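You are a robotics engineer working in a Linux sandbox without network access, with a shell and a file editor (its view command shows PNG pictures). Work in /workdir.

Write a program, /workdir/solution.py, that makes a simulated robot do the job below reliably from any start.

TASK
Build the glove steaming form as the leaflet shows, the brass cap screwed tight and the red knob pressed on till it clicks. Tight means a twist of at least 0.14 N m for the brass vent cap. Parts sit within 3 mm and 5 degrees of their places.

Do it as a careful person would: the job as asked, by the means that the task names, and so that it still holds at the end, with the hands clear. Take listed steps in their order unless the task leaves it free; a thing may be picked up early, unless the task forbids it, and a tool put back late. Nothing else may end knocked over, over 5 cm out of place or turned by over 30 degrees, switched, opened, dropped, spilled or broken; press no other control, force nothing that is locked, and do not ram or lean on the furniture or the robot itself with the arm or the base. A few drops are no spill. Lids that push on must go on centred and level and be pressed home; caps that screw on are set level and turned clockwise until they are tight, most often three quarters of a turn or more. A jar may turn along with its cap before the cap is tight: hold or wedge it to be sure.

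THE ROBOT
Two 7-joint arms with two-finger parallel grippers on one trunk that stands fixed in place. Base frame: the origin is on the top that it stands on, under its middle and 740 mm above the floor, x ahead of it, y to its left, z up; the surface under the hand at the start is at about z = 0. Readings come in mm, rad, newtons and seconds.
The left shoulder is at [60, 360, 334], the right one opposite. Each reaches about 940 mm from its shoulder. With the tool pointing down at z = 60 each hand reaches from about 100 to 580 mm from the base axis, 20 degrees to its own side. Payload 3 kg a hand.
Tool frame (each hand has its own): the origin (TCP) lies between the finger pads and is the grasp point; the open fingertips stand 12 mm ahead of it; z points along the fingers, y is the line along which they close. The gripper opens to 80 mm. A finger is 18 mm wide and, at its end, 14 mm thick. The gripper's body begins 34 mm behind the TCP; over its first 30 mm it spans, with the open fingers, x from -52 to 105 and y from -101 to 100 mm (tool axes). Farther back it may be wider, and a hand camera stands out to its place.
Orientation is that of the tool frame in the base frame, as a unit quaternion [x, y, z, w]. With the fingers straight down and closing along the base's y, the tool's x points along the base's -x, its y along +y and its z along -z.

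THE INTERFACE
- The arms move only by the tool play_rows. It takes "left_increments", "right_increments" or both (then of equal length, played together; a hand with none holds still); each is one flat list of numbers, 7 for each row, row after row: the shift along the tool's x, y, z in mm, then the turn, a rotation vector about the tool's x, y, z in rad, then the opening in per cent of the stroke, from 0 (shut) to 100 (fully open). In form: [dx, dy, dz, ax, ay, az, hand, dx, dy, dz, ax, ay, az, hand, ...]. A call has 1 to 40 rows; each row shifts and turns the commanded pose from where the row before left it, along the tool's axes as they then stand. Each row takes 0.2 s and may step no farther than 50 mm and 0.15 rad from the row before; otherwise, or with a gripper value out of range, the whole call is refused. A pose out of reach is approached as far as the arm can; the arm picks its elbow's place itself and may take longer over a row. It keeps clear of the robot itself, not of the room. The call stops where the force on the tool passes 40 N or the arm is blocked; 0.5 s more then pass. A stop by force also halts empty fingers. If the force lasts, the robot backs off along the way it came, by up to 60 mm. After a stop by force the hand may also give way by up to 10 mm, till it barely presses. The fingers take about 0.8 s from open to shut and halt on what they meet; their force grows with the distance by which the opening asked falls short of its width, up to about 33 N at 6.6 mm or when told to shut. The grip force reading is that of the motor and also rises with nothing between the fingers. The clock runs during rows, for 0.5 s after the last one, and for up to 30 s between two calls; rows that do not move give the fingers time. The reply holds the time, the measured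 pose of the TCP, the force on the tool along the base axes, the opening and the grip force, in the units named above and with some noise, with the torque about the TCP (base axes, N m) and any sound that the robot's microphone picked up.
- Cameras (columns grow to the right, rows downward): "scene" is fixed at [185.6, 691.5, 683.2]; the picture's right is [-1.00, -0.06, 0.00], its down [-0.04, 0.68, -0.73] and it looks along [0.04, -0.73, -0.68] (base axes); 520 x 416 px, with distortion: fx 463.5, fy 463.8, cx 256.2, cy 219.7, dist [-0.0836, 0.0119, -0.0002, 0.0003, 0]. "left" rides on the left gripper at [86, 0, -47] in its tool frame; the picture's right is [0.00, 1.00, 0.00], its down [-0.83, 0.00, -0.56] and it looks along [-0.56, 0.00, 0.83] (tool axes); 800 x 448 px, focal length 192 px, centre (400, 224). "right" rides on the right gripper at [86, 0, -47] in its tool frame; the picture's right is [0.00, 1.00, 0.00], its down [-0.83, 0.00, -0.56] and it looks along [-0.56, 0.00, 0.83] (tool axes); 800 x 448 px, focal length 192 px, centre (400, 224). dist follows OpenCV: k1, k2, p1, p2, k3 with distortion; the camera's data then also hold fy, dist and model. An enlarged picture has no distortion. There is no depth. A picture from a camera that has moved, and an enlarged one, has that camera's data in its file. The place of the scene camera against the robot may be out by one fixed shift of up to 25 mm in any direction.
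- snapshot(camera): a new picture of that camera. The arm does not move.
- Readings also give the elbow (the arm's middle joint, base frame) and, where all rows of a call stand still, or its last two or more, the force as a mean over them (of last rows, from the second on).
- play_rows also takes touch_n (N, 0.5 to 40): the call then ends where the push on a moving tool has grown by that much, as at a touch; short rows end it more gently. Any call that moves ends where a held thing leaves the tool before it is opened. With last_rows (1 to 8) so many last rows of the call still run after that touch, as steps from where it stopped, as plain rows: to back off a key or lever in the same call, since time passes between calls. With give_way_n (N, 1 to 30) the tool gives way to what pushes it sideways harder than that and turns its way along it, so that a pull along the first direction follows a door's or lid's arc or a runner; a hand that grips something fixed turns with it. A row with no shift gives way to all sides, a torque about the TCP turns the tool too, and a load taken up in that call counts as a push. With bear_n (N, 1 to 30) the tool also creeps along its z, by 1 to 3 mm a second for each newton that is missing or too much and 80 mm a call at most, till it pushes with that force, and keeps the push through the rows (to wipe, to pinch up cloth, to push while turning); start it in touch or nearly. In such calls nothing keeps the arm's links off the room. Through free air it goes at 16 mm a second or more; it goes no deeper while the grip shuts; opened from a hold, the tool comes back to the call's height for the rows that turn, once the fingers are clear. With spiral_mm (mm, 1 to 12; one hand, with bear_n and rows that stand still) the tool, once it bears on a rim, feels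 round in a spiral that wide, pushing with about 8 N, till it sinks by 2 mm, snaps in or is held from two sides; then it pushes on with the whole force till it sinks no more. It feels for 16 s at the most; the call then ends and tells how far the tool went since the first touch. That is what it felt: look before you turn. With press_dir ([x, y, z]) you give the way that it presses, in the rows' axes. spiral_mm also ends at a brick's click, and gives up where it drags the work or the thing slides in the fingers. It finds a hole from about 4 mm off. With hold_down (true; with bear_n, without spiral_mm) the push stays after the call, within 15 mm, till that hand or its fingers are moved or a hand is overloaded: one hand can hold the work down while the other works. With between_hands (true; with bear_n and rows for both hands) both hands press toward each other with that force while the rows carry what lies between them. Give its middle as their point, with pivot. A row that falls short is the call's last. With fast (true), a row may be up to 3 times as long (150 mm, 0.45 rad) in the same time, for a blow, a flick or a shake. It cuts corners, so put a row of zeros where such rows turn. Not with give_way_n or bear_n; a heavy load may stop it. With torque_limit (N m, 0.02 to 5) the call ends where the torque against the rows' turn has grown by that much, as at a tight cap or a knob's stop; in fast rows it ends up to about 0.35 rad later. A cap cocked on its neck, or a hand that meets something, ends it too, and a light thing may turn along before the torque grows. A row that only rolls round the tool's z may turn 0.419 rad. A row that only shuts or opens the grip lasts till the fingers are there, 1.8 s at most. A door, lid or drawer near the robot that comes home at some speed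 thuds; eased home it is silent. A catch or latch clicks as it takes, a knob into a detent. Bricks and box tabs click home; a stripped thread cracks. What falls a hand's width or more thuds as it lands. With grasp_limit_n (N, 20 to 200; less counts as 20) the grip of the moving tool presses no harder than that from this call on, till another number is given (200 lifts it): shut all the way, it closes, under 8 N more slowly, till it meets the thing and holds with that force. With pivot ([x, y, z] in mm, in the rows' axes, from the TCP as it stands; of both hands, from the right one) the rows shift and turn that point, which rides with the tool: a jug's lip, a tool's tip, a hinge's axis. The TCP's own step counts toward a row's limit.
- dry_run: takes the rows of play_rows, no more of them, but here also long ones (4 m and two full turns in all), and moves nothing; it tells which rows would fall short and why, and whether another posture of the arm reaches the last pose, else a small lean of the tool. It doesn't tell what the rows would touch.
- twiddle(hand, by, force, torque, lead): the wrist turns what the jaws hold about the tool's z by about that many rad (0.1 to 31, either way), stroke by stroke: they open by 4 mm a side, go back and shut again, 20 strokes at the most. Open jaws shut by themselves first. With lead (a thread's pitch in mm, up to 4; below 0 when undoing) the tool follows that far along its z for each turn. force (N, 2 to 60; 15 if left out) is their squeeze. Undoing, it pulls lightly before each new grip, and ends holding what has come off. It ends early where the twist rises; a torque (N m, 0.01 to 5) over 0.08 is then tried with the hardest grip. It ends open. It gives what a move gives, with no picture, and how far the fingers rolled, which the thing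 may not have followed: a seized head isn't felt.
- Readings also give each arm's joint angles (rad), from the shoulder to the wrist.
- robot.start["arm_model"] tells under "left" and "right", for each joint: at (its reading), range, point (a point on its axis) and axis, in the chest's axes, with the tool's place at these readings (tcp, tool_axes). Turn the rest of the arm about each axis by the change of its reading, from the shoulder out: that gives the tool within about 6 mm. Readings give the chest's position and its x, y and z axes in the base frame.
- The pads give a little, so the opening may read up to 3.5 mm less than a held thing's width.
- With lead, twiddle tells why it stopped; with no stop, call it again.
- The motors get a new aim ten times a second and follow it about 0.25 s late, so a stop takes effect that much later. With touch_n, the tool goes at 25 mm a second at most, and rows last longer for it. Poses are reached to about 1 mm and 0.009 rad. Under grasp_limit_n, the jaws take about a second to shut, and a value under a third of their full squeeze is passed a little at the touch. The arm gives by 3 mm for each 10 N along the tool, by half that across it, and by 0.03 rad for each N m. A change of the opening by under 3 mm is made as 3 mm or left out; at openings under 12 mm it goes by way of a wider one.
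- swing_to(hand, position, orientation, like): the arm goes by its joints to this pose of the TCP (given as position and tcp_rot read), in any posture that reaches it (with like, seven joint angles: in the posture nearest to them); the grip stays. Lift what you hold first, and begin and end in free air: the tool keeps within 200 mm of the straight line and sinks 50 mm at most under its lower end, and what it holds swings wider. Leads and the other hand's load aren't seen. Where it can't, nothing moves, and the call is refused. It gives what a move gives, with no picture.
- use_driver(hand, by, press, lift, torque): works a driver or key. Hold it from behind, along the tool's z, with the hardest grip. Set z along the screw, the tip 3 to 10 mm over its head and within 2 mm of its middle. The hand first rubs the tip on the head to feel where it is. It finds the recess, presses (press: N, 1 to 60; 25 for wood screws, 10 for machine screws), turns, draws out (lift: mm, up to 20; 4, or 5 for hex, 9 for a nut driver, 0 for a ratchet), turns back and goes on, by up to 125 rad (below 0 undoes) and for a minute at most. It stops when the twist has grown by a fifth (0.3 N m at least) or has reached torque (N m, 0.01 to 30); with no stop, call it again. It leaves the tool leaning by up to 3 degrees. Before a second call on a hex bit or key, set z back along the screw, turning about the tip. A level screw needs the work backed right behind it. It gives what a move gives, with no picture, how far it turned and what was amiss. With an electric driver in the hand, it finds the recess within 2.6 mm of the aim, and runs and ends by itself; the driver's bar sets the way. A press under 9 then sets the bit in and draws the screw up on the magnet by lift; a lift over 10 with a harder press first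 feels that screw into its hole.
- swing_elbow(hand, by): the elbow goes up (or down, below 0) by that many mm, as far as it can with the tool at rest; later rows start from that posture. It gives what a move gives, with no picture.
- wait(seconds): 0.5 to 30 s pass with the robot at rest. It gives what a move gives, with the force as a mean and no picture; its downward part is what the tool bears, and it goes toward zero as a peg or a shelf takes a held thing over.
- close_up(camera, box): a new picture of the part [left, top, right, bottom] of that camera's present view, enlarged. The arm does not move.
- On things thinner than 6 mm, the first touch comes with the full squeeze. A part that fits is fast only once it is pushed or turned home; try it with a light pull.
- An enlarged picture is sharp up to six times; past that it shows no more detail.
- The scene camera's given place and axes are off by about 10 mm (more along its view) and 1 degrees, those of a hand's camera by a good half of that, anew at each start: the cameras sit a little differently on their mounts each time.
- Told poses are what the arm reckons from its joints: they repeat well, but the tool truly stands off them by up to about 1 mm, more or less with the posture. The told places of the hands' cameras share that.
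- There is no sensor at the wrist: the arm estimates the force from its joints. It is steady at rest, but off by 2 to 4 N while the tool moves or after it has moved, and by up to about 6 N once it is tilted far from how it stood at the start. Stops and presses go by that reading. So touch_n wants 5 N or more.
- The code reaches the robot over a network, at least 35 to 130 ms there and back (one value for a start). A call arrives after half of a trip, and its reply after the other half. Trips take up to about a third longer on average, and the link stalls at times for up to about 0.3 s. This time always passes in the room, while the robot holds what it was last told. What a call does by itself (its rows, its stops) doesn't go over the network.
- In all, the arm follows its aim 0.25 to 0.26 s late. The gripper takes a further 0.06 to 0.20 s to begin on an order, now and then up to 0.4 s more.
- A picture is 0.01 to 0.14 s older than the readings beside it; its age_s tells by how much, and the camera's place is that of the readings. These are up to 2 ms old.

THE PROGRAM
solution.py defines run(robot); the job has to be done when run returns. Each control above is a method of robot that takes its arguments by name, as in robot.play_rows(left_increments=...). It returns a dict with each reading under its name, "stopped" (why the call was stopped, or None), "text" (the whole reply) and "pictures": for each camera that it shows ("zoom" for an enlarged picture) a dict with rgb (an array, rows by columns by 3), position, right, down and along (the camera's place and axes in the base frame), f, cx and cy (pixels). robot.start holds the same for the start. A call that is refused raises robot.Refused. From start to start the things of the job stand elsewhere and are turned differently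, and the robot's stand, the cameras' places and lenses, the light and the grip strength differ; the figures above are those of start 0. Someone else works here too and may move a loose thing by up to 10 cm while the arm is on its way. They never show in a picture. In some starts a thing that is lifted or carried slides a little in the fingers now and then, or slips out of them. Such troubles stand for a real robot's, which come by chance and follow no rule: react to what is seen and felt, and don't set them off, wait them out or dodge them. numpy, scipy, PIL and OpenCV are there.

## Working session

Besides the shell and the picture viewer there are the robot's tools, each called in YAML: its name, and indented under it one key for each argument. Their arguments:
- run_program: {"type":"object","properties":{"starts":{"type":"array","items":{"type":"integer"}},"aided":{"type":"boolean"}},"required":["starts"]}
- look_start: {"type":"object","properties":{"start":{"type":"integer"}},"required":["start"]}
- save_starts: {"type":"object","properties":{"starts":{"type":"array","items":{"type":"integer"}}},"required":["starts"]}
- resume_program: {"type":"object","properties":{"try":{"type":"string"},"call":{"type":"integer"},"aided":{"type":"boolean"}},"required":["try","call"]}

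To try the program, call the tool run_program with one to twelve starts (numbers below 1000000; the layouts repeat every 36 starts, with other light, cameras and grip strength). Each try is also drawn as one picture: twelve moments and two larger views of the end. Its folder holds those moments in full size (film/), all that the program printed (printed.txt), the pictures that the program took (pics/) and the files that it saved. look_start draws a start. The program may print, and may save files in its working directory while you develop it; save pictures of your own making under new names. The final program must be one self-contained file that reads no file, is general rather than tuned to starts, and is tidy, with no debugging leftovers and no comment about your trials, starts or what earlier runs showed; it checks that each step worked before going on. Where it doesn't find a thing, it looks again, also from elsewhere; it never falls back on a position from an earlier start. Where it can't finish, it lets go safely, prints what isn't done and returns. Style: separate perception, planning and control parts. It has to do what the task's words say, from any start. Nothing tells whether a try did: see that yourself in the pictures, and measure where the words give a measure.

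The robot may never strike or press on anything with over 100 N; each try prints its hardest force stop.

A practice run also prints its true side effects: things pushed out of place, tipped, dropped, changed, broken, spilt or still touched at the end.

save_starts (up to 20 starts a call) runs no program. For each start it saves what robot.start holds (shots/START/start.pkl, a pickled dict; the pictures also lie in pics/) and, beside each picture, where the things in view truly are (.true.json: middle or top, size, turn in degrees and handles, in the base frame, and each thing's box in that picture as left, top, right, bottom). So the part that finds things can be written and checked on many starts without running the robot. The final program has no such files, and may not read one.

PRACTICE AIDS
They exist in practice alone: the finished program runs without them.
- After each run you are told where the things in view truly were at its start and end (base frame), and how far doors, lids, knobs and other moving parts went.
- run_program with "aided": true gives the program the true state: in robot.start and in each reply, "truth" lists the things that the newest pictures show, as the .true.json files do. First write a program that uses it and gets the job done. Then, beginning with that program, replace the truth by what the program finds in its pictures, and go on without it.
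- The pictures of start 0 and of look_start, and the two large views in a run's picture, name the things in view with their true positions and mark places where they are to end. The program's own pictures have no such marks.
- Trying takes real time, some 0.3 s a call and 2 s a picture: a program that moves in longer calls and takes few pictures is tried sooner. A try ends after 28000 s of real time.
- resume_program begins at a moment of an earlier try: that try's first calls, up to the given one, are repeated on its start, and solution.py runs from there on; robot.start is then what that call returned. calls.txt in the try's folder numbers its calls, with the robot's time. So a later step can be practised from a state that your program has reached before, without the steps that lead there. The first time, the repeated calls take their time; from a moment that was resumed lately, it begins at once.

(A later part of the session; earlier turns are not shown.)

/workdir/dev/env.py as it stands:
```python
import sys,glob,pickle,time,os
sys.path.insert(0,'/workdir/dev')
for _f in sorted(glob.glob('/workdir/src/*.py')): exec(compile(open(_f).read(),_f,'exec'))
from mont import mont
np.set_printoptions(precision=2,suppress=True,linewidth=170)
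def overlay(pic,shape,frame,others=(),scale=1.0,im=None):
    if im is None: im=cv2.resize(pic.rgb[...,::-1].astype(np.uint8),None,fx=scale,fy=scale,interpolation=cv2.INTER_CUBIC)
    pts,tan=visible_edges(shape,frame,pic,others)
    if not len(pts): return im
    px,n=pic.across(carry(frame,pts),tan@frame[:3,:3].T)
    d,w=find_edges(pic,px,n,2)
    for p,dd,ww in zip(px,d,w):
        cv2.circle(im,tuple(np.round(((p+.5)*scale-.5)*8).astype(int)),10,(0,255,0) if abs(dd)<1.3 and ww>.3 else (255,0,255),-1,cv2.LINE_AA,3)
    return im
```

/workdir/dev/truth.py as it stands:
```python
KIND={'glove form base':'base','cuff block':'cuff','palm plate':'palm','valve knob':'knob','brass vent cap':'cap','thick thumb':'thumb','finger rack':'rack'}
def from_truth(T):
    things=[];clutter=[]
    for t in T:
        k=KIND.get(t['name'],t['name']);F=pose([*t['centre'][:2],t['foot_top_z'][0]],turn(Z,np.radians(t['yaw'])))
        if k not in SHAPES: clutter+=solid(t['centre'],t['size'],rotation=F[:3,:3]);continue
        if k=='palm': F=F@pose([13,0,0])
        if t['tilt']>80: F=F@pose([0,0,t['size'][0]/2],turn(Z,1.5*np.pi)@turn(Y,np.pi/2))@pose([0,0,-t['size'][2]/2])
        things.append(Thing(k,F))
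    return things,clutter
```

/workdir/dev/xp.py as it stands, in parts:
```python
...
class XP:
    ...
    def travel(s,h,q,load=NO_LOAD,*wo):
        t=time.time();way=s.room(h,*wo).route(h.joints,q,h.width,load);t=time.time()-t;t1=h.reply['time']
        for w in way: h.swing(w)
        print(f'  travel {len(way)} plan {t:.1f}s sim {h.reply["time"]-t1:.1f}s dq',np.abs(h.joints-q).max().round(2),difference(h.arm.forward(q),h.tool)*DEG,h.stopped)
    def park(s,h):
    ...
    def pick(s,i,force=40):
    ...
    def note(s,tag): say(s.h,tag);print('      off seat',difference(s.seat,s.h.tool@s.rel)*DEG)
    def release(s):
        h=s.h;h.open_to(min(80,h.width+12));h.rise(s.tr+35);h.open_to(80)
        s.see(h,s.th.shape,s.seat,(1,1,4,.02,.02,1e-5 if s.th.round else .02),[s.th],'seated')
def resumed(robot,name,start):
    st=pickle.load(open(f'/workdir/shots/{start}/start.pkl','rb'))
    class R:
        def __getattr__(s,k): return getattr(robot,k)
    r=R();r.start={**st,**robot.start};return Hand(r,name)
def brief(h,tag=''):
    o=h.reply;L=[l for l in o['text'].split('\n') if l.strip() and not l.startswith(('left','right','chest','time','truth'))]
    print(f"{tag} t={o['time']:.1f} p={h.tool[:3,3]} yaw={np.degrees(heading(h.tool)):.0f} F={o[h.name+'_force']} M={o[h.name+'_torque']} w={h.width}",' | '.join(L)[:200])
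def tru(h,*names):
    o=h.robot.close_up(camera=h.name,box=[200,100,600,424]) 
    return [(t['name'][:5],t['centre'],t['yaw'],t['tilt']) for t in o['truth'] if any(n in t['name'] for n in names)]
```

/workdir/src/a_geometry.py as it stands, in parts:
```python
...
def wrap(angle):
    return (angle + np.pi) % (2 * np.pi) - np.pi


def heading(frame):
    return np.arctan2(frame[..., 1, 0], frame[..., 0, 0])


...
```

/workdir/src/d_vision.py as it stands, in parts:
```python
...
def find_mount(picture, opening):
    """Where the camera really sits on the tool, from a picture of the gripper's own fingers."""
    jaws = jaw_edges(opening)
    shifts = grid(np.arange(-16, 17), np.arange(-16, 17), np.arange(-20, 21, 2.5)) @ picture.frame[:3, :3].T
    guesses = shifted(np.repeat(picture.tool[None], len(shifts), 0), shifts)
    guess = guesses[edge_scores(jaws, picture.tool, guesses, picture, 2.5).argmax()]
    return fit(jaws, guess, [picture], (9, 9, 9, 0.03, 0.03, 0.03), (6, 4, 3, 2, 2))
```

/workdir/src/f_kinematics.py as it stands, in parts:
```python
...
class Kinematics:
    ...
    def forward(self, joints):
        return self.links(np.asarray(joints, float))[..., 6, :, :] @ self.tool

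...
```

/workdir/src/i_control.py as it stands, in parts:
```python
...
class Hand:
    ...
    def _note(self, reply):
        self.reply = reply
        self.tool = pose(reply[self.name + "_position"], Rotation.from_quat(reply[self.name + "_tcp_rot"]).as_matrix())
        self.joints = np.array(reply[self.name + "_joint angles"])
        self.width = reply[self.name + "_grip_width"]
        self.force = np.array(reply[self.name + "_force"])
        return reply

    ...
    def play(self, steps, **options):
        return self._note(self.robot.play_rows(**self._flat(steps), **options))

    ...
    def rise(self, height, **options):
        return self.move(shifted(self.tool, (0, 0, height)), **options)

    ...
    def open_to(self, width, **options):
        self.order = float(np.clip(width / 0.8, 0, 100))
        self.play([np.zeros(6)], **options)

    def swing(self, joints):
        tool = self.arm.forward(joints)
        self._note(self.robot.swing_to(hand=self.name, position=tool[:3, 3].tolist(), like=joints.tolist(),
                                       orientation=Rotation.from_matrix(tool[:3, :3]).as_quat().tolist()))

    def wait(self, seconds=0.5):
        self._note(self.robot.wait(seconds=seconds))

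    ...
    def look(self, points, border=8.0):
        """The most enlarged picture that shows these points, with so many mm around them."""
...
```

View /workdir/start0/pics/000_scene.png

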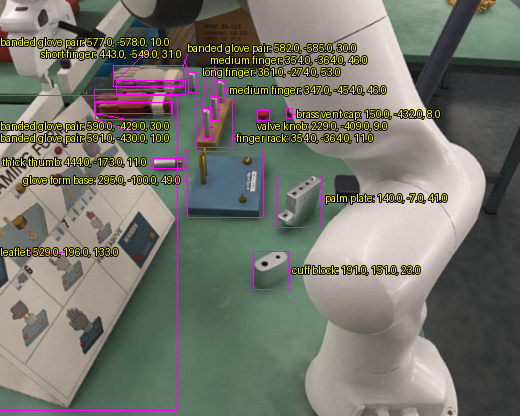

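```bash
cd /workdir; tail -50 runs/016_start2/calls.txt | cut -c1-150; echo; cut -c1-260 runs/016_start2/printed.txt | head -70
```

```text
40 73.0 s close_up
41 74.1 s play_rows
42 80.8 s twiddle
43 80.8 s close_up
44 82.0 s play_rows
45 88.6 s twiddle
46 88.6 s close_up
47 89.8 s play_rows
48 96.2 s twiddle
49 96.2 s close_up
50 97.3 s play_rows
51 104.0 s twiddle
52 104.0 s close_up
53 105.2 s play_rows
54 112.1 s twiddle
55 112.2 s close_up
56 113.3 s play_rows
57 120.0 s twiddle
58 120.0 s close_up
59 121.2 s play_rows
60 128.1 s twiddle
61 128.2 s close_up
62 129.3 s play_rows
63 135.7 s twiddle
64 135.7 s close_up
65 136.9 s play_rows
66 138.2 s play_rows
67 139.6 s play_rows
68 139.6 s close_up
69 141.0 s play_rows
70 141.0 s close_up
71 142.4 s play_rows
72 142.4 s close_up
73 144.5 s play_rows
74 144.6 s close_up
75 146.7 s play_rows
76 146.7 s close_up
77 148.1 s play_rows
78 148.1 s close_up
79 149.5 s play_rows
80 149.5 s close_up
81 150.9 s play_rows
82 150.9 s close_up
83 152.3 s play_rows
84 152.3 s close_up
85 153.7 s play_rows
86 153.7 s close_up
87 155.5 s play_rows
88 156.6 s play_rows
89 156.6 s close_up

[('glove', [347.0, 234.0, 49.0], 85.0, 0), ('brass', [392.0, 299.0, 43.0], 161.0, 0)]
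tw t=33.5 p=[392.6 298.4  48.9] yaw=-32 F=[-0.6, -0.6, -1.0] M=[0.19, -0.11, -0.04] w=42.6 fingers rolled: 0.995 | strokes: 1
     [('glove', [347.0, 234.0, 49.0], 85.0, 0), ('brass', [392.0, 299.0, 42.0], 103.0, 0)]
tw t=41.5 p=[392.3 298.6  49.1] yaw=-32 F=[0.1, 0.1, -0.9] M=[0.06, 0.04, -0.04] w=42.3 fingers rolled: 0.995 | strokes: 1
     [('glove', [347.0, 234.0, 49.0], 85.0, 0), ('brass', [392.0, 299.0, 42.0], 46.0, 0)]
tw t=49.4 p=[392.3 298.6  48.9] yaw=-32 F=[0.0, -1.5, -0.5] M=[0.17, 0.0, 0.14] w=42.4 fingers rolled: 0.995 | strokes: 1
     [('glove', [347.0, 234.0, 49.0], 85.0, 0), ('brass', [392.0, 299.0, 42.0], -12.0, 0)]
tw t=56.9 p=[392.3 298.6  48.3] yaw=-31 F=[0.1, -0.8, -0.7] M=[0.04, 0.02, 0.13] w=42.6 fingers rolled: 0.995 | strokes: 1
     [('glove', [347.0, 234.0, 49.0], 85.0, 0), ('brass', [392.0, 299.0, 42.0], -68.0, 0)]
tw t=64.8 p=[392.4 298.5  48.3] yaw=-32 F=[-0.1, -1.4, -1.3] M=[0.19, -0.02, 0.01] w=42.6 fingers rolled: 0.995 | strokes: 1
     [('glove', [347.0, 234.0, 49.0], 85.0, 0), ('brass', [392.0, 299.0, 41.0], -126.0, 0)]
tw t=72.9 p=[391.7 298.8  47.7] yaw=-31 F=[0.2, 0.3, 0.3] M=[0.04, -0.08, 0.06] w=42.4 fingers rolled: 0.995 | strokes: 1
     [('glove', [347.0, 234.0, 49.0], 85.0, 0), ('brass', [392.0, 299.0, 41.0], 177.0, 0)]
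tw t=80.8 p=[392.1 298.6  47.5] yaw=-32 F=[-0.4, -0.5, -0.5] M=[0.08, -0.12, 0.11] w=42.4 fingers rolled: 0.995 | strokes: 1
     [('glove', [347.0, 234.0, 49.0], 85.0, 0), ('brass', [392.0, 299.0, 41.0], 119.0, 0)]
tw t=88.6 p=[392.6 299.1  48.1] yaw=-32 F=[0.5, -0.2, -1.4] M=[0.01, 0.0, 0.14] w=42.6 fingers rolled: 0.995 | strokes: 1
     [('glove', [347.0, 234.0, 49.0], 85.0, 0), ('brass', [392.0, 299.0, 41.0], 62.0, 0)]
tw t=96.2 p=[392.5 298.8  48. ] yaw=-32 F=[-1.9, 0.7, 0.0] M=[0.02, -0.13, 0.05] w=42.4 fingers rolled: 0.995 | strokes: 1
     [('glove', [347.0, 234.0, 49.0], 85.0, 0), ('brass', [392.0, 299.0, 40.0], 4.0, 0)]
tw t=104.0 p=[392.2 298.8  48.6] yaw=-32 F=[0.4, 0.1, 0.8] M=[0.07, -0.01, 0.03] w=42.4 fingers rolled: 0.995 | strokes: 1
     [('glove', [347.0, 234.0, 49.0], 85.0, 0), ('brass', [392.0, 299.0, 40.0], -53.0, 0)]
tw t=112.1 p=[391.9 298.8  48.2] yaw=-32 F=[-0.7, -1.5, 0.3] M=[0.05, -0.13, 0.16] w=42.3 fingers rolled: 0.995 | strokes: 1
     [('glove', [347.0, 234.0, 49.0], 85.0, 0), ('brass', [392.0, 299.0, 40.0], -111.0, 0)]
tw t=120.0 p=[392.2 298.6  48. ] yaw=-31 F=[0.6, 0.5, 0.4] M=[-0.08, 0.06, 0.0] w=42.6 fingers rolled: 0.995 | strokes: 1
     [('glove', [347.0, 234.0, 49.0], 85.0, 0), ('brass', [392.0, 299.0, 40.0], -168.0, 0)]
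tw t=128.1 p=[392.1 298.7  47.7] yaw=-32 F=[0.1, -0.7, 0.4] M=[0.18, 0.08, -0.02] w=42.1 fingers rolled: 0.995 | strokes: 1
     [('glove', [347.0, 234.0, 49.0], 85.0, 0), ('brass', [392.0, 299.0, 40.0], 135.0, 0)]
tw t=135.7 p=[392.4 298.6  47.6] yaw=-32 F=[0.1, -0.7, -0.7] M=[0.15, -0.01, 0.11] w=42.4 fingers rolled: 0.995 | strokes: 1
     [('glove', [347.0, 234.0, 49.0], 85.0, 0), ('brass', [392.0, 299.0, 39.0], 77.0, 0)]
shut t=138.2 p=[392.4 298.7  47.5] yaw=26 F=[0.2, 1.0, -0.8] M=[-0.26, 0.04, 0.06] w=27.4 
turn t=139.6 p=[392.4 298.7  47.5] yaw=21 F=[1.0, -0.4, -0.7] M=[-0.14, 0.12, 0.07] w=27.4 
     [('glove', [347.0, 234.0, 49.0], 85.0, 0), ('brass', [392.0, 299.0, 39.0], 73.0, 0)]
turn t=141.0 p=[392.4 298.7  47.5] yaw=17 F=[-0.7, 0.9, -0.8] M=[-0.2, -0.1, 0.05] w=27.4 
     [('glove', [347.0, 234.0, 49.0], 85.0, 0), ('brass', [392.0, 299.0, 39.0], 68.0, 0)]
turn t=142.4 p=[392.4 298.6  47.5] yaw=12 F=[-1.1, 1.4, -0.4] M=[-0.09, -0.11, 0.04] w=27.4 
     [('glove', [347.0, 234.0, 49.0], 85.0, 0), ('brass', [392.0, 299.0, 39.0], 64.0, 0)]
turn t=144.5 p=[392.4 298.6  47.5] yaw=7 F=[-0.4, 0.3, 0.2] M=[0.11, -0.16, 0.08] w=27.4 
     [('glove', [347.0, 234.0, 49.0], 85.0, 0), ('brass', [392.0, 299.0, 39.0], 59.0, 0)]
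turn t=146.7 p=[392.4 298.6  47.4] yaw=3 F=[-0.5, 0.0, 0.5] M=[0.16, -0.18, 0.07] w=27.4 
     [('glove', [347.0, 234.0, 49.0], 85.0, 0), ('brass', [392.0, 299.0, 39.0], 55.0, 0)]
turn t=148.1 p=[392.4 298.6  47.4] yaw=-1 F=[0.7, 0.5, -2.5] M=[0.12, -0.09, 0.06] w=27.4 
     [('glove', [347.0, 234.0, 49.0], 85.0, 0), ('brass', [392.0, 299.0, 39.0], 50.0, 0)]
turn t=149.5 p=[392.4 298.6  47.4] yaw=-6 F=[-0.3, -0.1, -2.2] M=[0.12, -0.11, 0.12] w=27.4 
     [('glove', [347.0, 234.0, 49.0], 85.0, 0), ('brass', [392.0, 299.0, 39.0], 46.0, 0)]
turn t=150.9 p=[392.4 298.6  47.4] yaw=-11 F=[0.4, -0.3, -3.6] M=[0.19, 0.04, 0.17] w=27.4 
     [('glove', [347.0, 234.0, 49.0], 85.0, 0), ('brass', [392.0, 299.0, 39.0], 41.0, 0)]
turn t=152.3 p=[392.4 298.6  47.4] yaw=-16 F=[-0.4, 0.4, -5.4] M=[0.04, -0.13, 0.19] w=27.4 
     [('glove', [347.0, 234.0, 49.0], 85.0, 0), ('brass', [392.0, 299.0, 39.0], 36.0, 0)]
turn t=153.7 p=[392.4 298.6  47.4] yaw=-20 F=[-1.0, 0.6, -4.1] M=[0.22, -0.06, 0.17] w=27.4 
     [('glove', [347.0, 234.0, 49.0], 85.0, 0), ('brass', [392.0, 299.0, 39.0], 32.0, 0)]
open t=155.5 p=[392.2 298.9  47.7] yaw=-20 F=[0.2, 0.5, 0.7] M=[0.15, 0.0, 0.19] w=40.5 
```

```bash
cd /workdir; cat > solution.py <<'EOF'
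exec(open('/workdir/dev/xp.py').read())
def run(robot):
    h=resumed(robot,'right',2);h.order=h.width/.8;Z6=np.zeros(6)
    y0=np.radians(26)
    d=wrap(heading(h.tool)-y0);h.play([np.r_[0,0,0,0,0,d/3]]*3)
    print(tru(h,'cap','base'));n=0
    for k in range(16):
        h._note(robot.twiddle(hand='right',by=1.0,force=15,torque=.2,lead=1.5));brief(h,'tw');h.order=h.width/.8;print('    ',tru(h,'cap','base'))
        stop='twist' in h.reply['text']
        if stop: print(h.reply['text'][:900]);n+=1
        d=wrap(heading(h.tool)-y0);h.play([np.r_[0,0,0,0,0,d/3]]*3)
        if n>1: break
    h.open_to(40);brief(h,'open');h.rise(40);h.look([392,299,40],25)
EOF
```

```text
(no output)
```

resume_program:
  try: "016_start2"
  call: 87
  aided: true

```text
start 2: the program ran to its end; ended at 212 s after 20 calls; force stops 0; side effects: none; picture: runs/017_start2/film.png
truly, at the start (base frame, mm): glove form base middle [347.0, 234.0, 49.0], turned 85.0 degrees; cuff block middle [341.0, -9.0, 23.0], turned -116.0 degrees; palm plate middle [135.0, 65.0, 41.0], turned 7.0 degrees; medium finger middle [360.0, -340.0, 46.0], turned -89.0 degrees; long finger middle [356.0, -160.0, 53.0], turned -89.0 degrees; medium finger middle [358.0, -250.0, 46.0], turned -89.0 degrees; short finger middle [411.0, -91.0, 31.0], turned 45.0 degrees; thick thumb middle [258.0, -157.0, 11.0], turned 45.0 degrees; valve knob middle [262.0, -256.0, 9.0], turned 103.0 degrees; brass vent cap middle [502.0, -70.0, 8.0], turned 139.0 degrees; leaflet middle [576.0, 361.0, 133.0], turned -96.0 degrees; banded glove pair middle [590.0, -329.0, 30.0], turned -86.0 degrees; finger rack middle [358.0, -250.0, 11.0], turned -89.0 degrees; banded glove pair middle [591.0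, -331.0, 10.0], turned -84.0 degrees; banded glove pair middle [582.0, -486.0, 30.0], turned -91.0 degrees; banded glove pair middle [577.0, -479.0, 10.0], turned -97.0 degrees
truly, at the end (base frame, mm): glove form base middle [347.0, 234.0, 49.0], turned 85.0 degrees; cuff block middle [341.0, -9.0, 23.0], turned -116.0 degrees; palm plate middle [135.0, 65.0, 41.0], turned 7.0 degrees; medium finger middle [360.0, -340.0, 46.0], turned -89.0 degrees; long finger middle [356.0, -160.0, 53.0], turned -89.0 degrees; medium finger middle [358.0, -250.0, 46.0], turned -89.0 degrees; short finger middle [411.0, -91.0, 31.0], turned 45.0 degrees; thick thumb middle [258.0, -157.0, 11.0], turned 45.0 degrees; valve knob middle [262.0, -256.0, 9.0], turned 103.0 degrees; brass vent cap middle [392.0, 299.0, 38.0], turned 165.0 degrees; leaflet middle [576.0, 361.0, 133.0], turned -96.0 degrees
995 | strokes: 1
     [('glove', [347.0, 234.0, 49.0], 85.0, 0), ('brass', [392.0, 299.0, 38.0], -139.0, 0)]
tw t=195.2 p=[391.4 298.7  46.8] yaw=-1 F=[-0.3, -0.5, -1.2] M=[0.21, -0.16, 0.14] w=42.3 fingers rolled: 0.855 | strokes: 2 | stopped: the twist at the wrist rose to the torque asked for
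     [('glove', [347.0, 234.0, 49.0], 85.0, 0), ('brass', [392.0, 299.0, 38.0], 168.0, 0)]
time: 195.2
left_position: [200.6, 699.9, 419.8]
left_tcp_rot: [-0.523, 0.852, 0.0, -0.001]
left_force: [0.5, 2.0, -0.7]
left_mean force: [0.36, 1.96, -0.73]
left_torque: [-0.18, 0.05, -0.1]
left_grip_width: 79.9
left_grip_force: 0.0
left_joint angles: [-1.175, -0.606, -0.003, 2.424, -0.002, 1.326, -0.075]
left_elbow: [16.9, 257.0, 641.2]
right_position: [391.4, 298.7, 46.8]
right_tcp_rot: [1.0, -0.013, 0.003, 0.002]
right_force: [-0.3, -0.5, -1.2]
right_mean force: [-0.33, -0.54, -1.13]
right_torque: [0.21, -0.16, 0.14]
right_grip_width: 42.3
right_grip_force: 0.1
right_joint angles: [0.761, 1.042, 0.482, 1.306, -0.536, 0.922, -1.752]
right_elbow: [257.9, -119.1, 430.1]
chest position: [-0.1, 0.1, 334.2]
chest axes: [[1.0, 0.0, 0.0], [0.0, 1.0, 0.0], [0.0, 0.0, 1.0]]
fingers rolled: 0.855
strokes: 2
stopped: the twist at the wrist rose to the torque asked for
tw t=208.9 p=[391.  298.2  46.7] yaw=19 F=[-1.2, -1.4, -0.6] M=[0.22, 0.0, 0.12] w=43.3 fingers rolled: 0.035 | strokes: 2 | stopped: the twist at the wrist rose to the torque asked for
     [('glove', [347.0, 234.0, 49.0], 85.0, 0), ('brass', [392.0, 299.0, 38.0], 165.0, 0)]
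time: 208.9
left_position: [200.6, 699.9, 419.8]
left_tcp_rot: [-0.523, 0.852, 0.0, -0.001]
left_force: [0.5, 1.8, -0.8]
left_mean force: [0.4, 1.95, -0.79]
left_torque: [-0.17, 0.04, -0.1]
left_grip_width: 79.9
left_grip_force: 0.0
left_joint angles: [-1.175, -0.606, -0.003, 2.424, -0.002, 1.326, -0.075]
left_elbow: [16.1, 257.0, 641.0]
right_position: [391.0, 298.2, 46.7]
right_tcp_rot: [0.986, 0.167, 0.005, 0.001]
right_force: [-1.2, -1.4, -0.6]
right_mean force: [-1.13, -1.35, -0.52]
right_torque: [0.22, 0.0, 0.12]
right_grip_width: 43.3
right_grip_force: 0.1
right_joint angles: [0.724, 1.056, 0.534, 1.311, -0.599, 0.929, -2.084]
right_elbow: [264.0, -123.1, 428.0]
chest position: [-0.1, 0.1, 334.2]
chest axes: [[1.0, 0.0, 0.0], [0.0, 1.0, 0.0], [0.0, 0.0, 1.0]]
fingers rolled: 0.035
strokes: 2
stopped: the twist at the wrist rose to the torque asked for
open t=211.3 p=[391.3 298.   46.4] yaw=26 F=[-0.9, -1.6, -0.6] M=[0.24, 0.0, 0.01] w=40.3
```

```bash
cd /workdir; grep -v '^left\|^right\|^chest' runs/017_start2/printed.txt | cut -c1-220 | head -14; tail -12 runs/017_start2/calls.txt; ls runs/017_start2; cat > solution.py <<'EOF'
exec(open('/workdir/dev/xp.py').read())
def run(robot):
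    h=resumed(robot,'right',2);h.order=h.width/.8;Z6=np.zeros(6)
    y0=np.radians(26)
    print(tru(h,'cap','base'));n=0
    h.wait(1);brief(h,'free')
    h.open_to(0,grasp_limit_n=60);h.wait(1);brief(h,'shut')
    for i in range(6):
        h.play([np.r_[0,0,0,0,0,.01]]*2+[Z6]*3);brief(h,'turn');print('    ',tru(h,'cap','base'))
    h.open_to(40);h.wait(1);brief(h,'open')
    for tq in (.25,.3,.4,.5,.7):
        h._note(robot.twiddle(hand='right',by=0.6,force=15,torque=tq,lead=1.5));brief(h,f'tw{tq}');h.order=h.width/.8;print('    ',tru(h,'cap','base'))
        d=wrap(heading(h.tool)-y0);h.play([np.r_[0,0,0,0,0,d/3]]*3)
EOF
```

```text
[('glove', [347.0, 234.0, 49.0], 85.0, 0), ('brass', [392.0, 299.0, 39.0], 32.0, 0)]
tw t=163.3 p=[392.3 298.8  47. ] yaw=-31 F=[0.7, 0.2, 0.6] M=[0.03, -0.08, 0.05] w=42.6 fingers rolled: 0.995 | strokes: 1
     [('glove', [347.0, 234.0, 49.0], 85.0, 0), ('brass', [392.0, 299.0, 39.0], -25.0, 0)]
tw t=171.2 p=[392.  299.   46.8] yaw=-32 F=[0.1, -0.6, -1.4] M=[0.25, 0.03, 0.08] w=42.6 fingers rolled: 0.995 | strokes: 1
     [('glove', [347.0, 234.0, 49.0], 85.0, 0), ('brass', [392.0, 299.0, 39.0], -82.0, 0)]
tw t=179.0 p=[392.5 298.5  46.4] yaw=-31 F=[0.5, 0.0, -0.8] M=[0.08, 0.13, 0.03] w=42.4 fingers rolled: 0.995 | strokes: 1
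     [('glove', [347.0, 234.0, 49.0], 85.0, 0), ('brass', [392.0, 299.0, 38.0], -139.0, 0)]
tw t=195.2 p=[391.4 298.7  46.8] yaw=-1 F=[-0.3, -0.5, -1.2] M=[0.21, -0.16, 0.14] w=42.3 fingers rolled: 0.855 | strokes: 2 | stopped: the twist at the wrist rose to the torque asked for
     [('glove', [347.0, 234.0, 49.0], 85.0, 0), ('brass', [392.0, 299.0, 38.0], 168.0, 0)]
time: 195.2
fingers rolled: 0.855
strokes: 2
stopped: the twist at the wrist rose to the torque asked for
tw t=208.9 p=[391.  298.2  46.7] yaw=19 F=[-1.2, -1.4, -0.6] M=[0.22, 0.0, 0.12] w=43.3 fingers rolled: 0.035 | strokes: 2 | stopped: the twist at the wrist rose to the torque asked for
96 179.0 s twiddle
97 179.0 s close_up
98 180.2 s play_rows
99 195.2 s twiddle
100 195.2 s close_up
101 196.4 s play_rows
102 208.9 s twiddle
103 208.9 s close_up
104 210.1 s play_rows
105 211.3 s play_rows
106 212.3 s play_rows
107 212.3 s close_up
calls.txt
film
film.png
pics
printed.txt
solution.py
```

resume_program:
  try: "017_start2"
  call: 105
  aided: true

```text
start 2: the program ran to its end; ended at 275 s after 33 calls; force stops 0; side effects: none; picture: runs/018_start2/film.png
truly, at the start (base frame, mm): glove form base middle [347.0, 234.0, 49.0], turned 85.0 degrees; cuff block middle [341.0, -9.0, 23.0], turned -116.0 degrees; palm plate middle [135.0, 65.0, 41.0], turned 7.0 degrees; medium finger middle [360.0, -340.0, 46.0], turned -89.0 degrees; long finger middle [356.0, -160.0, 53.0], turned -89.0 degrees; medium finger middle [358.0, -250.0, 46.0], turned -89.0 degrees; short finger middle [411.0, -91.0, 31.0], turned 45.0 degrees; thick thumb middle [258.0, -157.0, 11.0], turned 45.0 degrees; valve knob middle [262.0, -256.0, 9.0], turned 103.0 degrees; brass vent cap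 middle [502.0, -70.0, 8.0], turned 139.0 degrees; leaflet middle [576.0, 361.0, 133.0], turned -96.0 degrees; banded glove pair middle [590.0, -329.0, 30.0], turned -86.0 degrees; finger rack middle [358.0, -250.0, 11.0], turned -89.0 degrees; banded glove pair middle [591.0, -331.0, 10.0], turned -84.0 degrees; banded glove pair middle [582.0, -486.0, 30.0], turned -91.0 degrees; banded glove pair middle [577.0, -479.0, 10.0], turned -97.0 degrees
truly, at the end (base frame, mm): glove form base middle [347.0, 234.0, 49.0], turned 85.0 degrees; cuff block middle [341.0, -9.0, 23.0], turned -116.0 degrees; palm plate middle [135.0, 65.0, 41.0], turned 7.0 degrees; medium finger middle [360.0, -340.0, 46.0], turned -89.0 degrees; long finger middle [356.0, -160.0, 53.0], turned -89.0 degrees; medium finger middle [358.0, -250.0, 46.0], turned -89.0 degrees; short finger middle [411.0, -91.0, 31.0], turned 45.0 degrees; thick thumb middle [258.0, -157.0, 11.0], turned 45.0 degrees; valve knob middle [262.0, -256.0, 9.0], turned 103.0 degrees; brass vent cap middle [392.0, 299.0, 38.0], turned 161.0 degrees; leaflet middle [576.0, 361.0, 133.0], turned -96.0 degrees
46.5] yaw=26 F=[-0.8, -1.7, -0.6] M=[0.23, 0.0, 0.0] w=40.3 
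shut t=215.8 p=[391.2 298.2  46.5] yaw=26 F=[-1.1, -1.1, -0.6] M=[0.24, 0.0, 0.01] w=27.2 
turn t=217.4 p=[391.2 298.2  46.5] yaw=26 F=[-0.6, -1.8, -0.3] M=[0.26, 0.01, 0.28] w=27.2 
     [('glove', [347.0, 234.0, 49.0], 85.0, 0), ('brass', [392.0, 299.0, 38.0], 165.0, 0)]
turn t=219.0 p=[391.2 298.3  46.5] yaw=24 F=[-0.4, -1.9, -0.6] M=[0.26, -0.01, 0.29] w=27.2 
     [('glove', [347.0, 234.0, 49.0], 85.0, 0), ('brass', [392.0, 299.0, 38.0], 164.0, 0)]
turn t=220.6 p=[391.2 298.3  46.5] yaw=23 F=[-0.7, -1.6, -0.9] M=[0.24, -0.08, 0.27] w=27.2 
     [('glove', [347.0, 234.0, 49.0], 85.0, 0), ('brass', [392.0, 299.0, 38.0], 163.0, 0)]
turn t=222.2 p=[391.2 298.3  46.5] yaw=22 F=[-0.7, -1.6, -0.7] M=[0.15, -0.07, 0.3] w=27.2 
     [('glove', [347.0, 234.0, 49.0], 85.0, 0), ('brass', [392.0, 299.0, 38.0], 162.0, 0)]
turn t=223.8 p=[391.1 298.3  46.5] yaw=21 F=[-0.8, -1.0, -1.6] M=[0.07, -0.06, 0.27] w=27.2 
     [('glove', [347.0, 234.0, 49.0], 85.0, 0), ('brass', [392.0, 299.0, 38.0], 161.0, 0)]
turn t=225.4 p=[391.  298.3  46.5] yaw=20 F=[-0.9, -1.4, -1.7] M=[0.1, -0.06, 0.25] w=27.2 
     [('glove', [347.0, 234.0, 49.0], 85.0, 0), ('brass', [392.0, 299.0, 38.0], 161.0, 0)]
open t=227.9 p=[391.  298.3  46.4] yaw=19 F=[-0.7, -1.1, -1.9] M=[0.09, -0.03, 0.02] w=40.2 
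tw0.25 t=240.8 p=[390.9 298.4  46.4] yaw=10 F=[-0.7, -1.2, -1.6] M=[0.11, -0.14, 0.03] w=42.3 fingers rolled: 0.017 | strokes: 2 | stopped: the twist at the wrist rose to the torque asked for
     [('glove', [347.0, 234.0, 49.0], 85.0, 0), ('brass', [392.0, 299.0, 38.0], 161.0, 0)]
tw0.3 t=249.3 p=[390.7 298.3  46.4] yaw=-8 F=[-0.2, -1.3, -0.7] M=[0.18, -0.06, 0.15] w=43.3 fingers rolled: 0.593 | strokes: 1
     [('glove', [347.0, 234.0, 49.0], 85.0, 0), ('brass', [392.0, 299.0, 38.0], 161.0, 0)]
tw0.4 t=258.0 p=[390.8 298.7  46.3] yaw=-8 F=[-0.2, -1.4, -0.8] M=[0.18, 0.02, 0.08] w=43.3 fingers rolled: 0.593 | strokes: 1
     [('glove', [347.0, 234.0, 49.0], 85.0, 0), ('brass', [392.0, 299.0, 38.0], 161.0, 0)]
tw0.5 t=265.9 p=[391.5 299.1  46.1] yaw=-8 F=[-1.3, -1.3, -0.5] M=[0.18, -0.06, 0.2] w=43.3 fingers rolled: 0.593 | strokes: 1
     [('glove', [347.0, 234.0, 49.0], 85.0, 0), ('brass', [392.0, 299.0, 38.0], 161.0, 0)]
tw0.7 t=273.4 p=[391.5 298.8  45.7] yaw=-9 F=[0.0, 0.0, -0.6] M=[0.04, 0.0, -0.11] w=43.3 fingers rolled: 0.593 | strokes: 1
     [('glove', [347.0, 234.0, 49.0], 85.0, 0), ('brass', [392.0, 299.0, 38.0], 161.0, 0)]
```

```bash
cd /workdir; cut -c1-260 runs/018_start2/printed.txt
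```

```text
[('glove', [347.0, 234.0, 49.0], 85.0, 0), ('brass', [392.0, 299.0, 38.0], 165.0, 0)]
free t=212.9 p=[391.2 298.1  46.5] yaw=26 F=[-0.8, -1.7, -0.6] M=[0.23, 0.0, 0.0] w=40.3 
shut t=215.8 p=[391.2 298.2  46.5] yaw=26 F=[-1.1, -1.1, -0.6] M=[0.24, 0.0, 0.01] w=27.2 
turn t=217.4 p=[391.2 298.2  46.5] yaw=26 F=[-0.6, -1.8, -0.3] M=[0.26, 0.01, 0.28] w=27.2 
     [('glove', [347.0, 234.0, 49.0], 85.0, 0), ('brass', [392.0, 299.0, 38.0], 165.0, 0)]
turn t=219.0 p=[391.2 298.3  46.5] yaw=24 F=[-0.4, -1.9, -0.6] M=[0.26, -0.01, 0.29] w=27.2 
     [('glove', [347.0, 234.0, 49.0], 85.0, 0), ('brass', [392.0, 299.0, 38.0], 164.0, 0)]
turn t=220.6 p=[391.2 298.3  46.5] yaw=23 F=[-0.7, -1.6, -0.9] M=[0.24, -0.08, 0.27] w=27.2 
     [('glove', [347.0, 234.0, 49.0], 85.0, 0), ('brass', [392.0, 299.0, 38.0], 163.0, 0)]
turn t=222.2 p=[391.2 298.3  46.5] yaw=22 F=[-0.7, -1.6, -0.7] M=[0.15, -0.07, 0.3] w=27.2 
     [('glove', [347.0, 234.0, 49.0], 85.0, 0), ('brass', [392.0, 299.0, 38.0], 162.0, 0)]
turn t=223.8 p=[391.1 298.3  46.5] yaw=21 F=[-0.8, -1.0, -1.6] M=[0.07, -0.06, 0.27] w=27.2 
     [('glove', [347.0, 234.0, 49.0], 85.0, 0), ('brass', [392.0, 299.0, 38.0], 161.0, 0)]
turn t=225.4 p=[391.  298.3  46.5] yaw=20 F=[-0.9, -1.4, -1.7] M=[0.1, -0.06, 0.25] w=27.2 
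     [('glove', [347.0, 234.0, 49.0], 85.0, 0), ('brass', [392.0, 299.0, 38.0], 161.0, 0)]
open t=227.9 p=[391.  298.3  46.4] yaw=19 F=[-0.7, -1.1, -1.9] M=[0.09, -0.03, 0.02] w=40.2 
tw0.25 t=240.8 p=[390.9 298.4  46.4] yaw=10 F=[-0.7, -1.2, -1.6] M=[0.11, -0.14, 0.03] w=42.3 fingers rolled: 0.017 | strokes: 2 | stopped: the twist at the wrist rose to the torque asked for
     [('glove', [347.0, 234.0, 49.0], 85.0, 0), ('brass', [392.0, 299.0, 38.0], 161.0, 0)]
tw0.3 t=249.3 p=[390.7 298.3  46.4] yaw=-8 F=[-0.2, -1.3, -0.7] M=[0.18, -0.06, 0.15] w=43.3 fingers rolled: 0.593 | strokes: 1
     [('glove', [347.0, 234.0, 49.0], 85.0, 0), ('brass', [392.0, 299.0, 38.0], 161.0, 0)]
tw0.4 t=258.0 p=[390.8 298.7  46.3] yaw=-8 F=[-0.2, -1.4, -0.8] M=[0.18, 0.02, 0.08] w=43.3 fingers rolled: 0.593 | strokes: 1
     [('glove', [347.0, 234.0, 49.0], 85.0, 0), ('brass', [392.0, 299.0, 38.0], 161.0, 0)]
tw0.5 t=265.9 p=[391.5 299.1  46.1] yaw=-8 F=[-1.3, -1.3, -0.5] M=[0.18, -0.06, 0.2] w=43.3 fingers rolled: 0.593 | strokes: 1
     [('glove', [347.0, 234.0, 49.0], 85.0, 0), ('brass', [392.0, 299.0, 38.0], 161.0, 0)]
tw0.7 t=273.4 p=[391.5 298.8  45.7] yaw=-9 F=[0.0, 0.0, -0.6] M=[0.04, 0.0, -0.11] w=43.3 fingers rolled: 0.593 | strokes: 1
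     [('glove', [347.0, 234.0, 49.0], 85.0, 0), ('brass', [392.0, 299.0, 38.0], 161.0, 0)]
```

```bash
cd /workdir
sed -i 's/np.arange(-16, 17), np.arange(-16, 17), np.arange(-20, 21, 2.5)/np.arange(-18, 19), np.arange(-18, 19), np.arange(-30, 31, 2.5)/' src/d_vision.py
python - <<'EOF'
import re
s=open('/workdir/dev/xp.py').read()
s=s.replace("        for w in way: h.swing(w)\n","""        def go(w,d=0):
            try: h.swing(w)
            except s.r.Refused as e:
                print('  REFUSED',d,e,h.joints,w,h.tool[:3,3],h.arm.forward(w)[:3,3])
                if d>2: raise
                go((h.joints+w)/2,d+1);go(w,d+1)
        for w in way: go(w)
""")
open('/workdir/dev/xp.py','w').write(s)
EOF
cat > solution.py <<'EOF'
exec(open('/workdir/dev/xp.py').read())
def run(robot):
    x=XP(robot);Z6=np.zeros(6)
    for i in range(1,9):
        h=x.pick(i);k=x.th.kind
        dn=h.tool[:3,:3].T@-Z
        n=int((x.tr+3+3)/2)+1
        for part in range(0,n,40):
            h.play([np.r_[dn*2,0,0,0]]*min(40,n-part),touch_n=8)
            if h.stopped: break
        x.note('touch')
        for f in (15,28):
            h.play([Z6]*8,bear_n=f,press_dir=dn.tolist());x.note(f'bear{f}')
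        h.wait();x.note('wait')
        x.release();print('   truth',[t for t in tru(h,k.split()[0] if 'finger' in k else k,'base')])
EOF
```

```text
(no output)
```

run_program:
  starts: [2,8,12]
  aided: true

```text
start 2: the program crashed; ended at 208 s after 153 calls; force stops 0; side effects: gf index is still touched; picture: runs/019_start2/film.png
truly, at the start (base frame, mm): glove form base middle [347.0, 234.0, 49.0], turned 85.0 degrees; cuff block middle [341.0, -9.0, 23.0], turned -116.0 degrees; palm plate middle [135.0, 65.0, 41.0], turned 7.0 degrees; medium finger middle [360.0, -340.0, 46.0], turned -89.0 degrees; long finger middle [356.0, -160.0, 53.0], turned -89.0 degrees; medium finger middle [358.0, -250.0, 46.0], turned -89.0 degrees; short finger middle [411.0, -91.0, 31.0], turned 45.0 degrees; thick thumb middle [258.0, -157.0, 11.0], turned 45.0 degrees; valve knob middle [262.0, -256.0, 9.0], turned 103.0 degrees; brass vent cap middle [502.0, -70.0, 8.0], turned 139.0 degrees; leaflet middle [576.0, 361.0, 133.0], turned -96.0 degrees; banded glove pair middle [590.0, -329.0, 30.0], turned -86.0 degrees; finger rack middle [358.0, -250.0, 11.0], turned -89.0 degrees; banded glove pair middle [591.0, -331.0, 10.0], turned -84.0 degrees; banded glove pair middle [582.0, -486.0, 30.0], turned -91.0 degrees; banded glove pair middle [577.0, -479.0, 10.0], turned -97.0 degrees
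truly, at the end (base frame, mm): glove form base middle [347.0, 234.0, 49.0], turned 85.0 degrees; cuff block middle [297.0, 239.0, 47.0], turned 85.0 degrees; palm plate middle [295.0, 227.0, 110.0], turned 84.0 degrees; medium finger middle [321.0, 231.0, 232.0], turned -7.0 degrees; medium finger middle [358.0, -250.0, 46.0], turned -89.0 degrees; short finger middle [300.0, 268.0, 166.0], turned 69.0 degrees; thick thumb middle [291.0, 185.0, 128.0], turned 173.0 degrees; valve knob middle [380.0, 163.0, 41.0], turned 175.0 degrees; brass vent cap middle [502.0, -70.0, 8.0], turned 139.0 degrees; leaflet middle [576.0, 361.0, 133.0], turned -96.0 degrees
tolist()))
                                   ^^^^^^^^^^^^^^^^^^^^^^^^^^^^^^^^^^^^^^^^^^^^^^^^^^^^^^^^^^^^^^^^^^
           ~~~~~~~~~~~~^^
Refused: it found no way there; nothing moved

During handling of the above exception, another exception occurred:

Traceback (most recent call last):
  File "<string>", line 16, in go
  File "/workdir/src/i_control.py", line 69, in swing
    self._note(self.robot.swing_to(hand=self.name, position=tool[:3, 3].tolist(), like=joints.tolist(),
               ~~~~~~~~~~~~~~~~~~~^^^^^^^^^^^^^^^^^^^^^^^^^^^^^^^^^^^^^^^^^^^^^^^^^^^^^^^^^^^^^^^^^^^^^
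Refused: it found no way there; nothing moved

During handling of the above exception, another exception occurred:

Traceback (most recent call last):
  File "solution.py", line 5, in run
    h=x.pick(i);k=x.th.kind
  File "<string>", line 43, in pick
  File "<string>", line 21, in travel
  File "<string>", line 20, in go
  File "<string>", line 20, in go
  File "<string>", line 20, in go
  File "<string>", line 16, in go
  File "/workdir/src/i_control.py", line 69, in swing
    self._note(self.robot.swing_to(hand=self.name, position=tool[:3, 3].tolist(), like=joints.tolist(),
               ~~~~~~~~~~~~~~~~~~~^^^^^^^^^^^^^^^^^^^^^^^^^^^^^^^^^^^^^^^^^^^^^^^^^^^^^^^^^^^^^^^^^^^^^
Refused: it found no way there; nothing moved

start 8: the program crashed; ended at 16 s after 14 calls; force stops 0; side effects: none; picture: runs/019_start8/film.png
truly, at the start (base frame, mm): glove form base middle [164.0, 114.0, 49.0], turned 85.0 degrees; cuff block middle [251.0, -150.0, 23.0], turned 86.0 degrees; palm plate middle [385.0, 69.0, 41.0], turned -138.0 degrees; medium finger middle [267.0, -412.0, 46.0], turned -96.0 degrees; long finger middle [285.0, -233.0, 53.0], turned -96.0 degrees; medium finger middle [276.0, -323.0, 46.0], turned -96.0 degrees; short finger middle [361.0, -98.0, 31.0], turned 31.0 degrees; thick thumb middle [498.0, -198.0, 11.0], turned -73.0 degrees; valve knob middle [94.0, -234.0, 9.0], turned -77.0 degrees; brass vent cap middle [123.0, -61.0, 8.0], turned -176.0 degrees; leaflet middle [555.0, 227.0, 133.0], turned -87.0 degrees; banded glove pair middle [590.0, -329.0, 30.0], turned -86.0 degrees; banded glove pair middle [591.0, -330.0, 10.0], turned -84.0 degrees; finger rack middle [276.0, -323.0, 11.0], turned -96.0 degrees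; banded glove pair middle [582.0, -485.0, 30.0], turned -91.0 degrees; banded glove pair middle [577.0, -478.0, 10.0], turned -97.0 degrees
truly, at the end (base frame, mm): glove form base middle [164.0, 114.0, 49.0], turned 85.0 degrees; palm plate middle [385.0, 69.0, 41.0], turned -138.0 degrees; medium finger middle [267.0, -412.0, 46.0], turned -96.0 degrees; medium finger middle [276.0, -323.0, 46.0], turned -96.0 degrees; thick thumb middle [498.0, -198.0, 11.0], turned -73.0 degrees; valve knob middle [94.0, -234.0, 9.0], turned -77.0 degrees; brass vent cap middle [123.0, -61.0, 8.0], turned -176.0 degrees; finger rack middle [276.0, -323.0, 11.0], turned -96.0 degrees
tolist()))
                                   ^^^^^^^^^^^^^^^^^^^^^^^^^^^^^^^^^^^^^^^^^^^^^^^^^^^^^^^^^^^^^^^^^^
           ~~~~~~~~~~~~^^
Refused: it found no way there; nothing moved

During handling of the above exception, another exception occurred:

Traceback (most recent call last):
  File "<string>", line 16, in go
  File "/workdir/src/i_control.py", line 69, in swing
    self._note(self.robot.swing_to(hand=self.name, position=tool[:3, 3].tolist(), like=joints.tolist(),
               ~~~~~~~~~~~~~~~~~~~^^^^^^^^^^^^^^^^^^^^^^^^^^^^^^^^^^^^^^^^^^^^^^^^^^^^^^^^^^^^^^^^^^^^^
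Refused: it found no way there; nothing moved

During handling of the above exception, another exception occurred:

Traceback (most recent call last):
  File "solution.py", line 5, in run
    h=x.pick(i);k=x.th.kind
  File "<string>", line 36, in pick
  File "<string>", line 21, in travel
  File "<string>", line 20, in go
  File "<string>", line 20, in go
  File "<string>", line 20, in go
  File "<string>", line 16, in go
  File "/workdir/src/i_control.py", line 69, in swing
    self._note(self.robot.swing_to(hand=self.name, position=tool[:3, 3].tolist(), like=joints.tolist(),
               ~~~~~~~~~~~~~~~~~~~^^^^^^^^^^^^^^^^^^^^^^^^^^^^^^^^^^^^^^^^^^^^^^^^^^^^^^^^^^^^^^^^^^^^^
Refused: it found no way there; nothing moved

start 12: the program crashed; ended at 14 s after 14 calls; force stops 0; side effects: none; picture: runs/019_start12/film.png
truly, at the start (base frame, mm): glove form base middle [218.0, 88.0, 49.0], turned 128.0 degrees; cuff block middle [420.0, -44.0, 23.0], turned -160.0 degrees; palm plate middle [417.0, 274.0, 41.0], turned 112.0 degrees; medium finger middle [417.0, -322.0, 46.0], turned -97.0 degrees; long finger middle [439.0, -144.0, 53.0], turned -97.0 degrees; medium finger middle [428.0, -233.0, 46.0], turned -97.0 degrees; short finger middle [214.0, -114.0, 31.0], turned -12.0 degrees; thick thumb middle [405.0, -422.0, 11.0], turned 135.0 degrees; valve knob middle [339.0, -343.0, 9.0], turned -95.0 degrees; brass vent cap middle [270.0, -210.0, 8.0], turned 28.0 degrees; leaflet middle [579.0, 358.0, 133.0], turned -96.0 degrees; banded glove pair middle [590.0, -329.0, 30.0], turned -86.0 degrees; banded glove pair middle [591.0, -331.0, 10.0], turned -84.0 degrees; finger rack middle [428.0, -233.0, 11.0], turned -97.0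 degrees; banded glove pair middle [582.0, -486.0, 30.0], turned -91.0 degrees; banded glove pair middle [577.0, -479.0, 10.0], turned -97.0 degrees
truly, at the end (base frame, mm): glove form base middle [218.0, 88.0, 49.0], turned 128.0 degrees; cuff block middle [420.0, -44.0, 23.0], turned -160.0 degrees; palm plate middle [417.0, 274.0, 41.0], turned 112.0 degrees; long finger middle [439.0, -144.0, 53.0], turned -97.0 degrees; medium finger middle [428.0, -233.0, 46.0], turned -97.0 degrees; short finger middle [214.0, -114.0, 31.0], turned -12.0 degrees; thick thumb middle [405.0, -422.0, 11.0], turned 135.0 degrees; valve knob middle [339.0, -343.0, 9.0], turned -95.0 degrees; brass vent cap middle [270.0, -210.0, 8.0], turned 28.0 degrees; finger rack middle [428.0, -233.0, 11.0], turned -97.0 degrees; banded glove pair middle [590.0, -329.0, 30.0], turned -86.0 degrees; banded glove pair middle [591.0, -331.0, 10.0], turned -84.0 degrees; banded glove pair middle [582.0, -486.0, 30.0], turned -91.0 degrees; banded glove pair middle [577.0, -479.0, 10.0], turned -97.0 degrees
tolist()))
                                   ^^^^^^^^^^^^^^^^^^^^^^^^^^^^^^^^^^^^^^^^^^^^^^^^^^^^^^^^^^^^^^^^^^
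           ~~~~~~~~~~~~^^
Refused: it found no way there; nothing moved

During handling of the above exception, another exception occurred:

Traceback (most recent call last):
  File "<string>", line 16, in go
  File "/workdir/src/i_control.py", line 69, in swing
    self._note(self.robot.swing_to(hand=self.name, position=tool[:3, 3].tolist(), like=joints.tolist(),
               ~~~~~~~~~~~~~~~~~~~^^^^^^^^^^^^^^^^^^^^^^^^^^^^^^^^^^^^^^^^^^^^^^^^^^^^^^^^^^^^^^^^^^^^^
Refused: it found no way there; nothing moved

During handling of the above exception, another exception occurred:

Traceback (most recent call last):
  File "solution.py", line 5, in run
    h=x.pick(i);k=x.th.kind
  File "<string>", line 36, in pick
  File "<string>", line 21, in travel
  File "<string>", line 20, in go
  File "<string>", line 20, in go
  File "<string>", line 20, in go
  File "<string>", line 16, in go
  File "/workdir/src/i_control.py", line 69, in swing
    self._note(self.robot.swing_to(hand=self.name, position=tool[:3, 3].tolist(), like=joints.tolist(),
               ~~~~~~~~~~~~~~~~~~~^^^^^^^^^^^^^^^^^^^^^^^^^^^^^^^^^^^^^^^^^^^^^^^^^^^^^^^^^^^^^^^^^^^^^
Refused: it found no way there; nothing moved
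```

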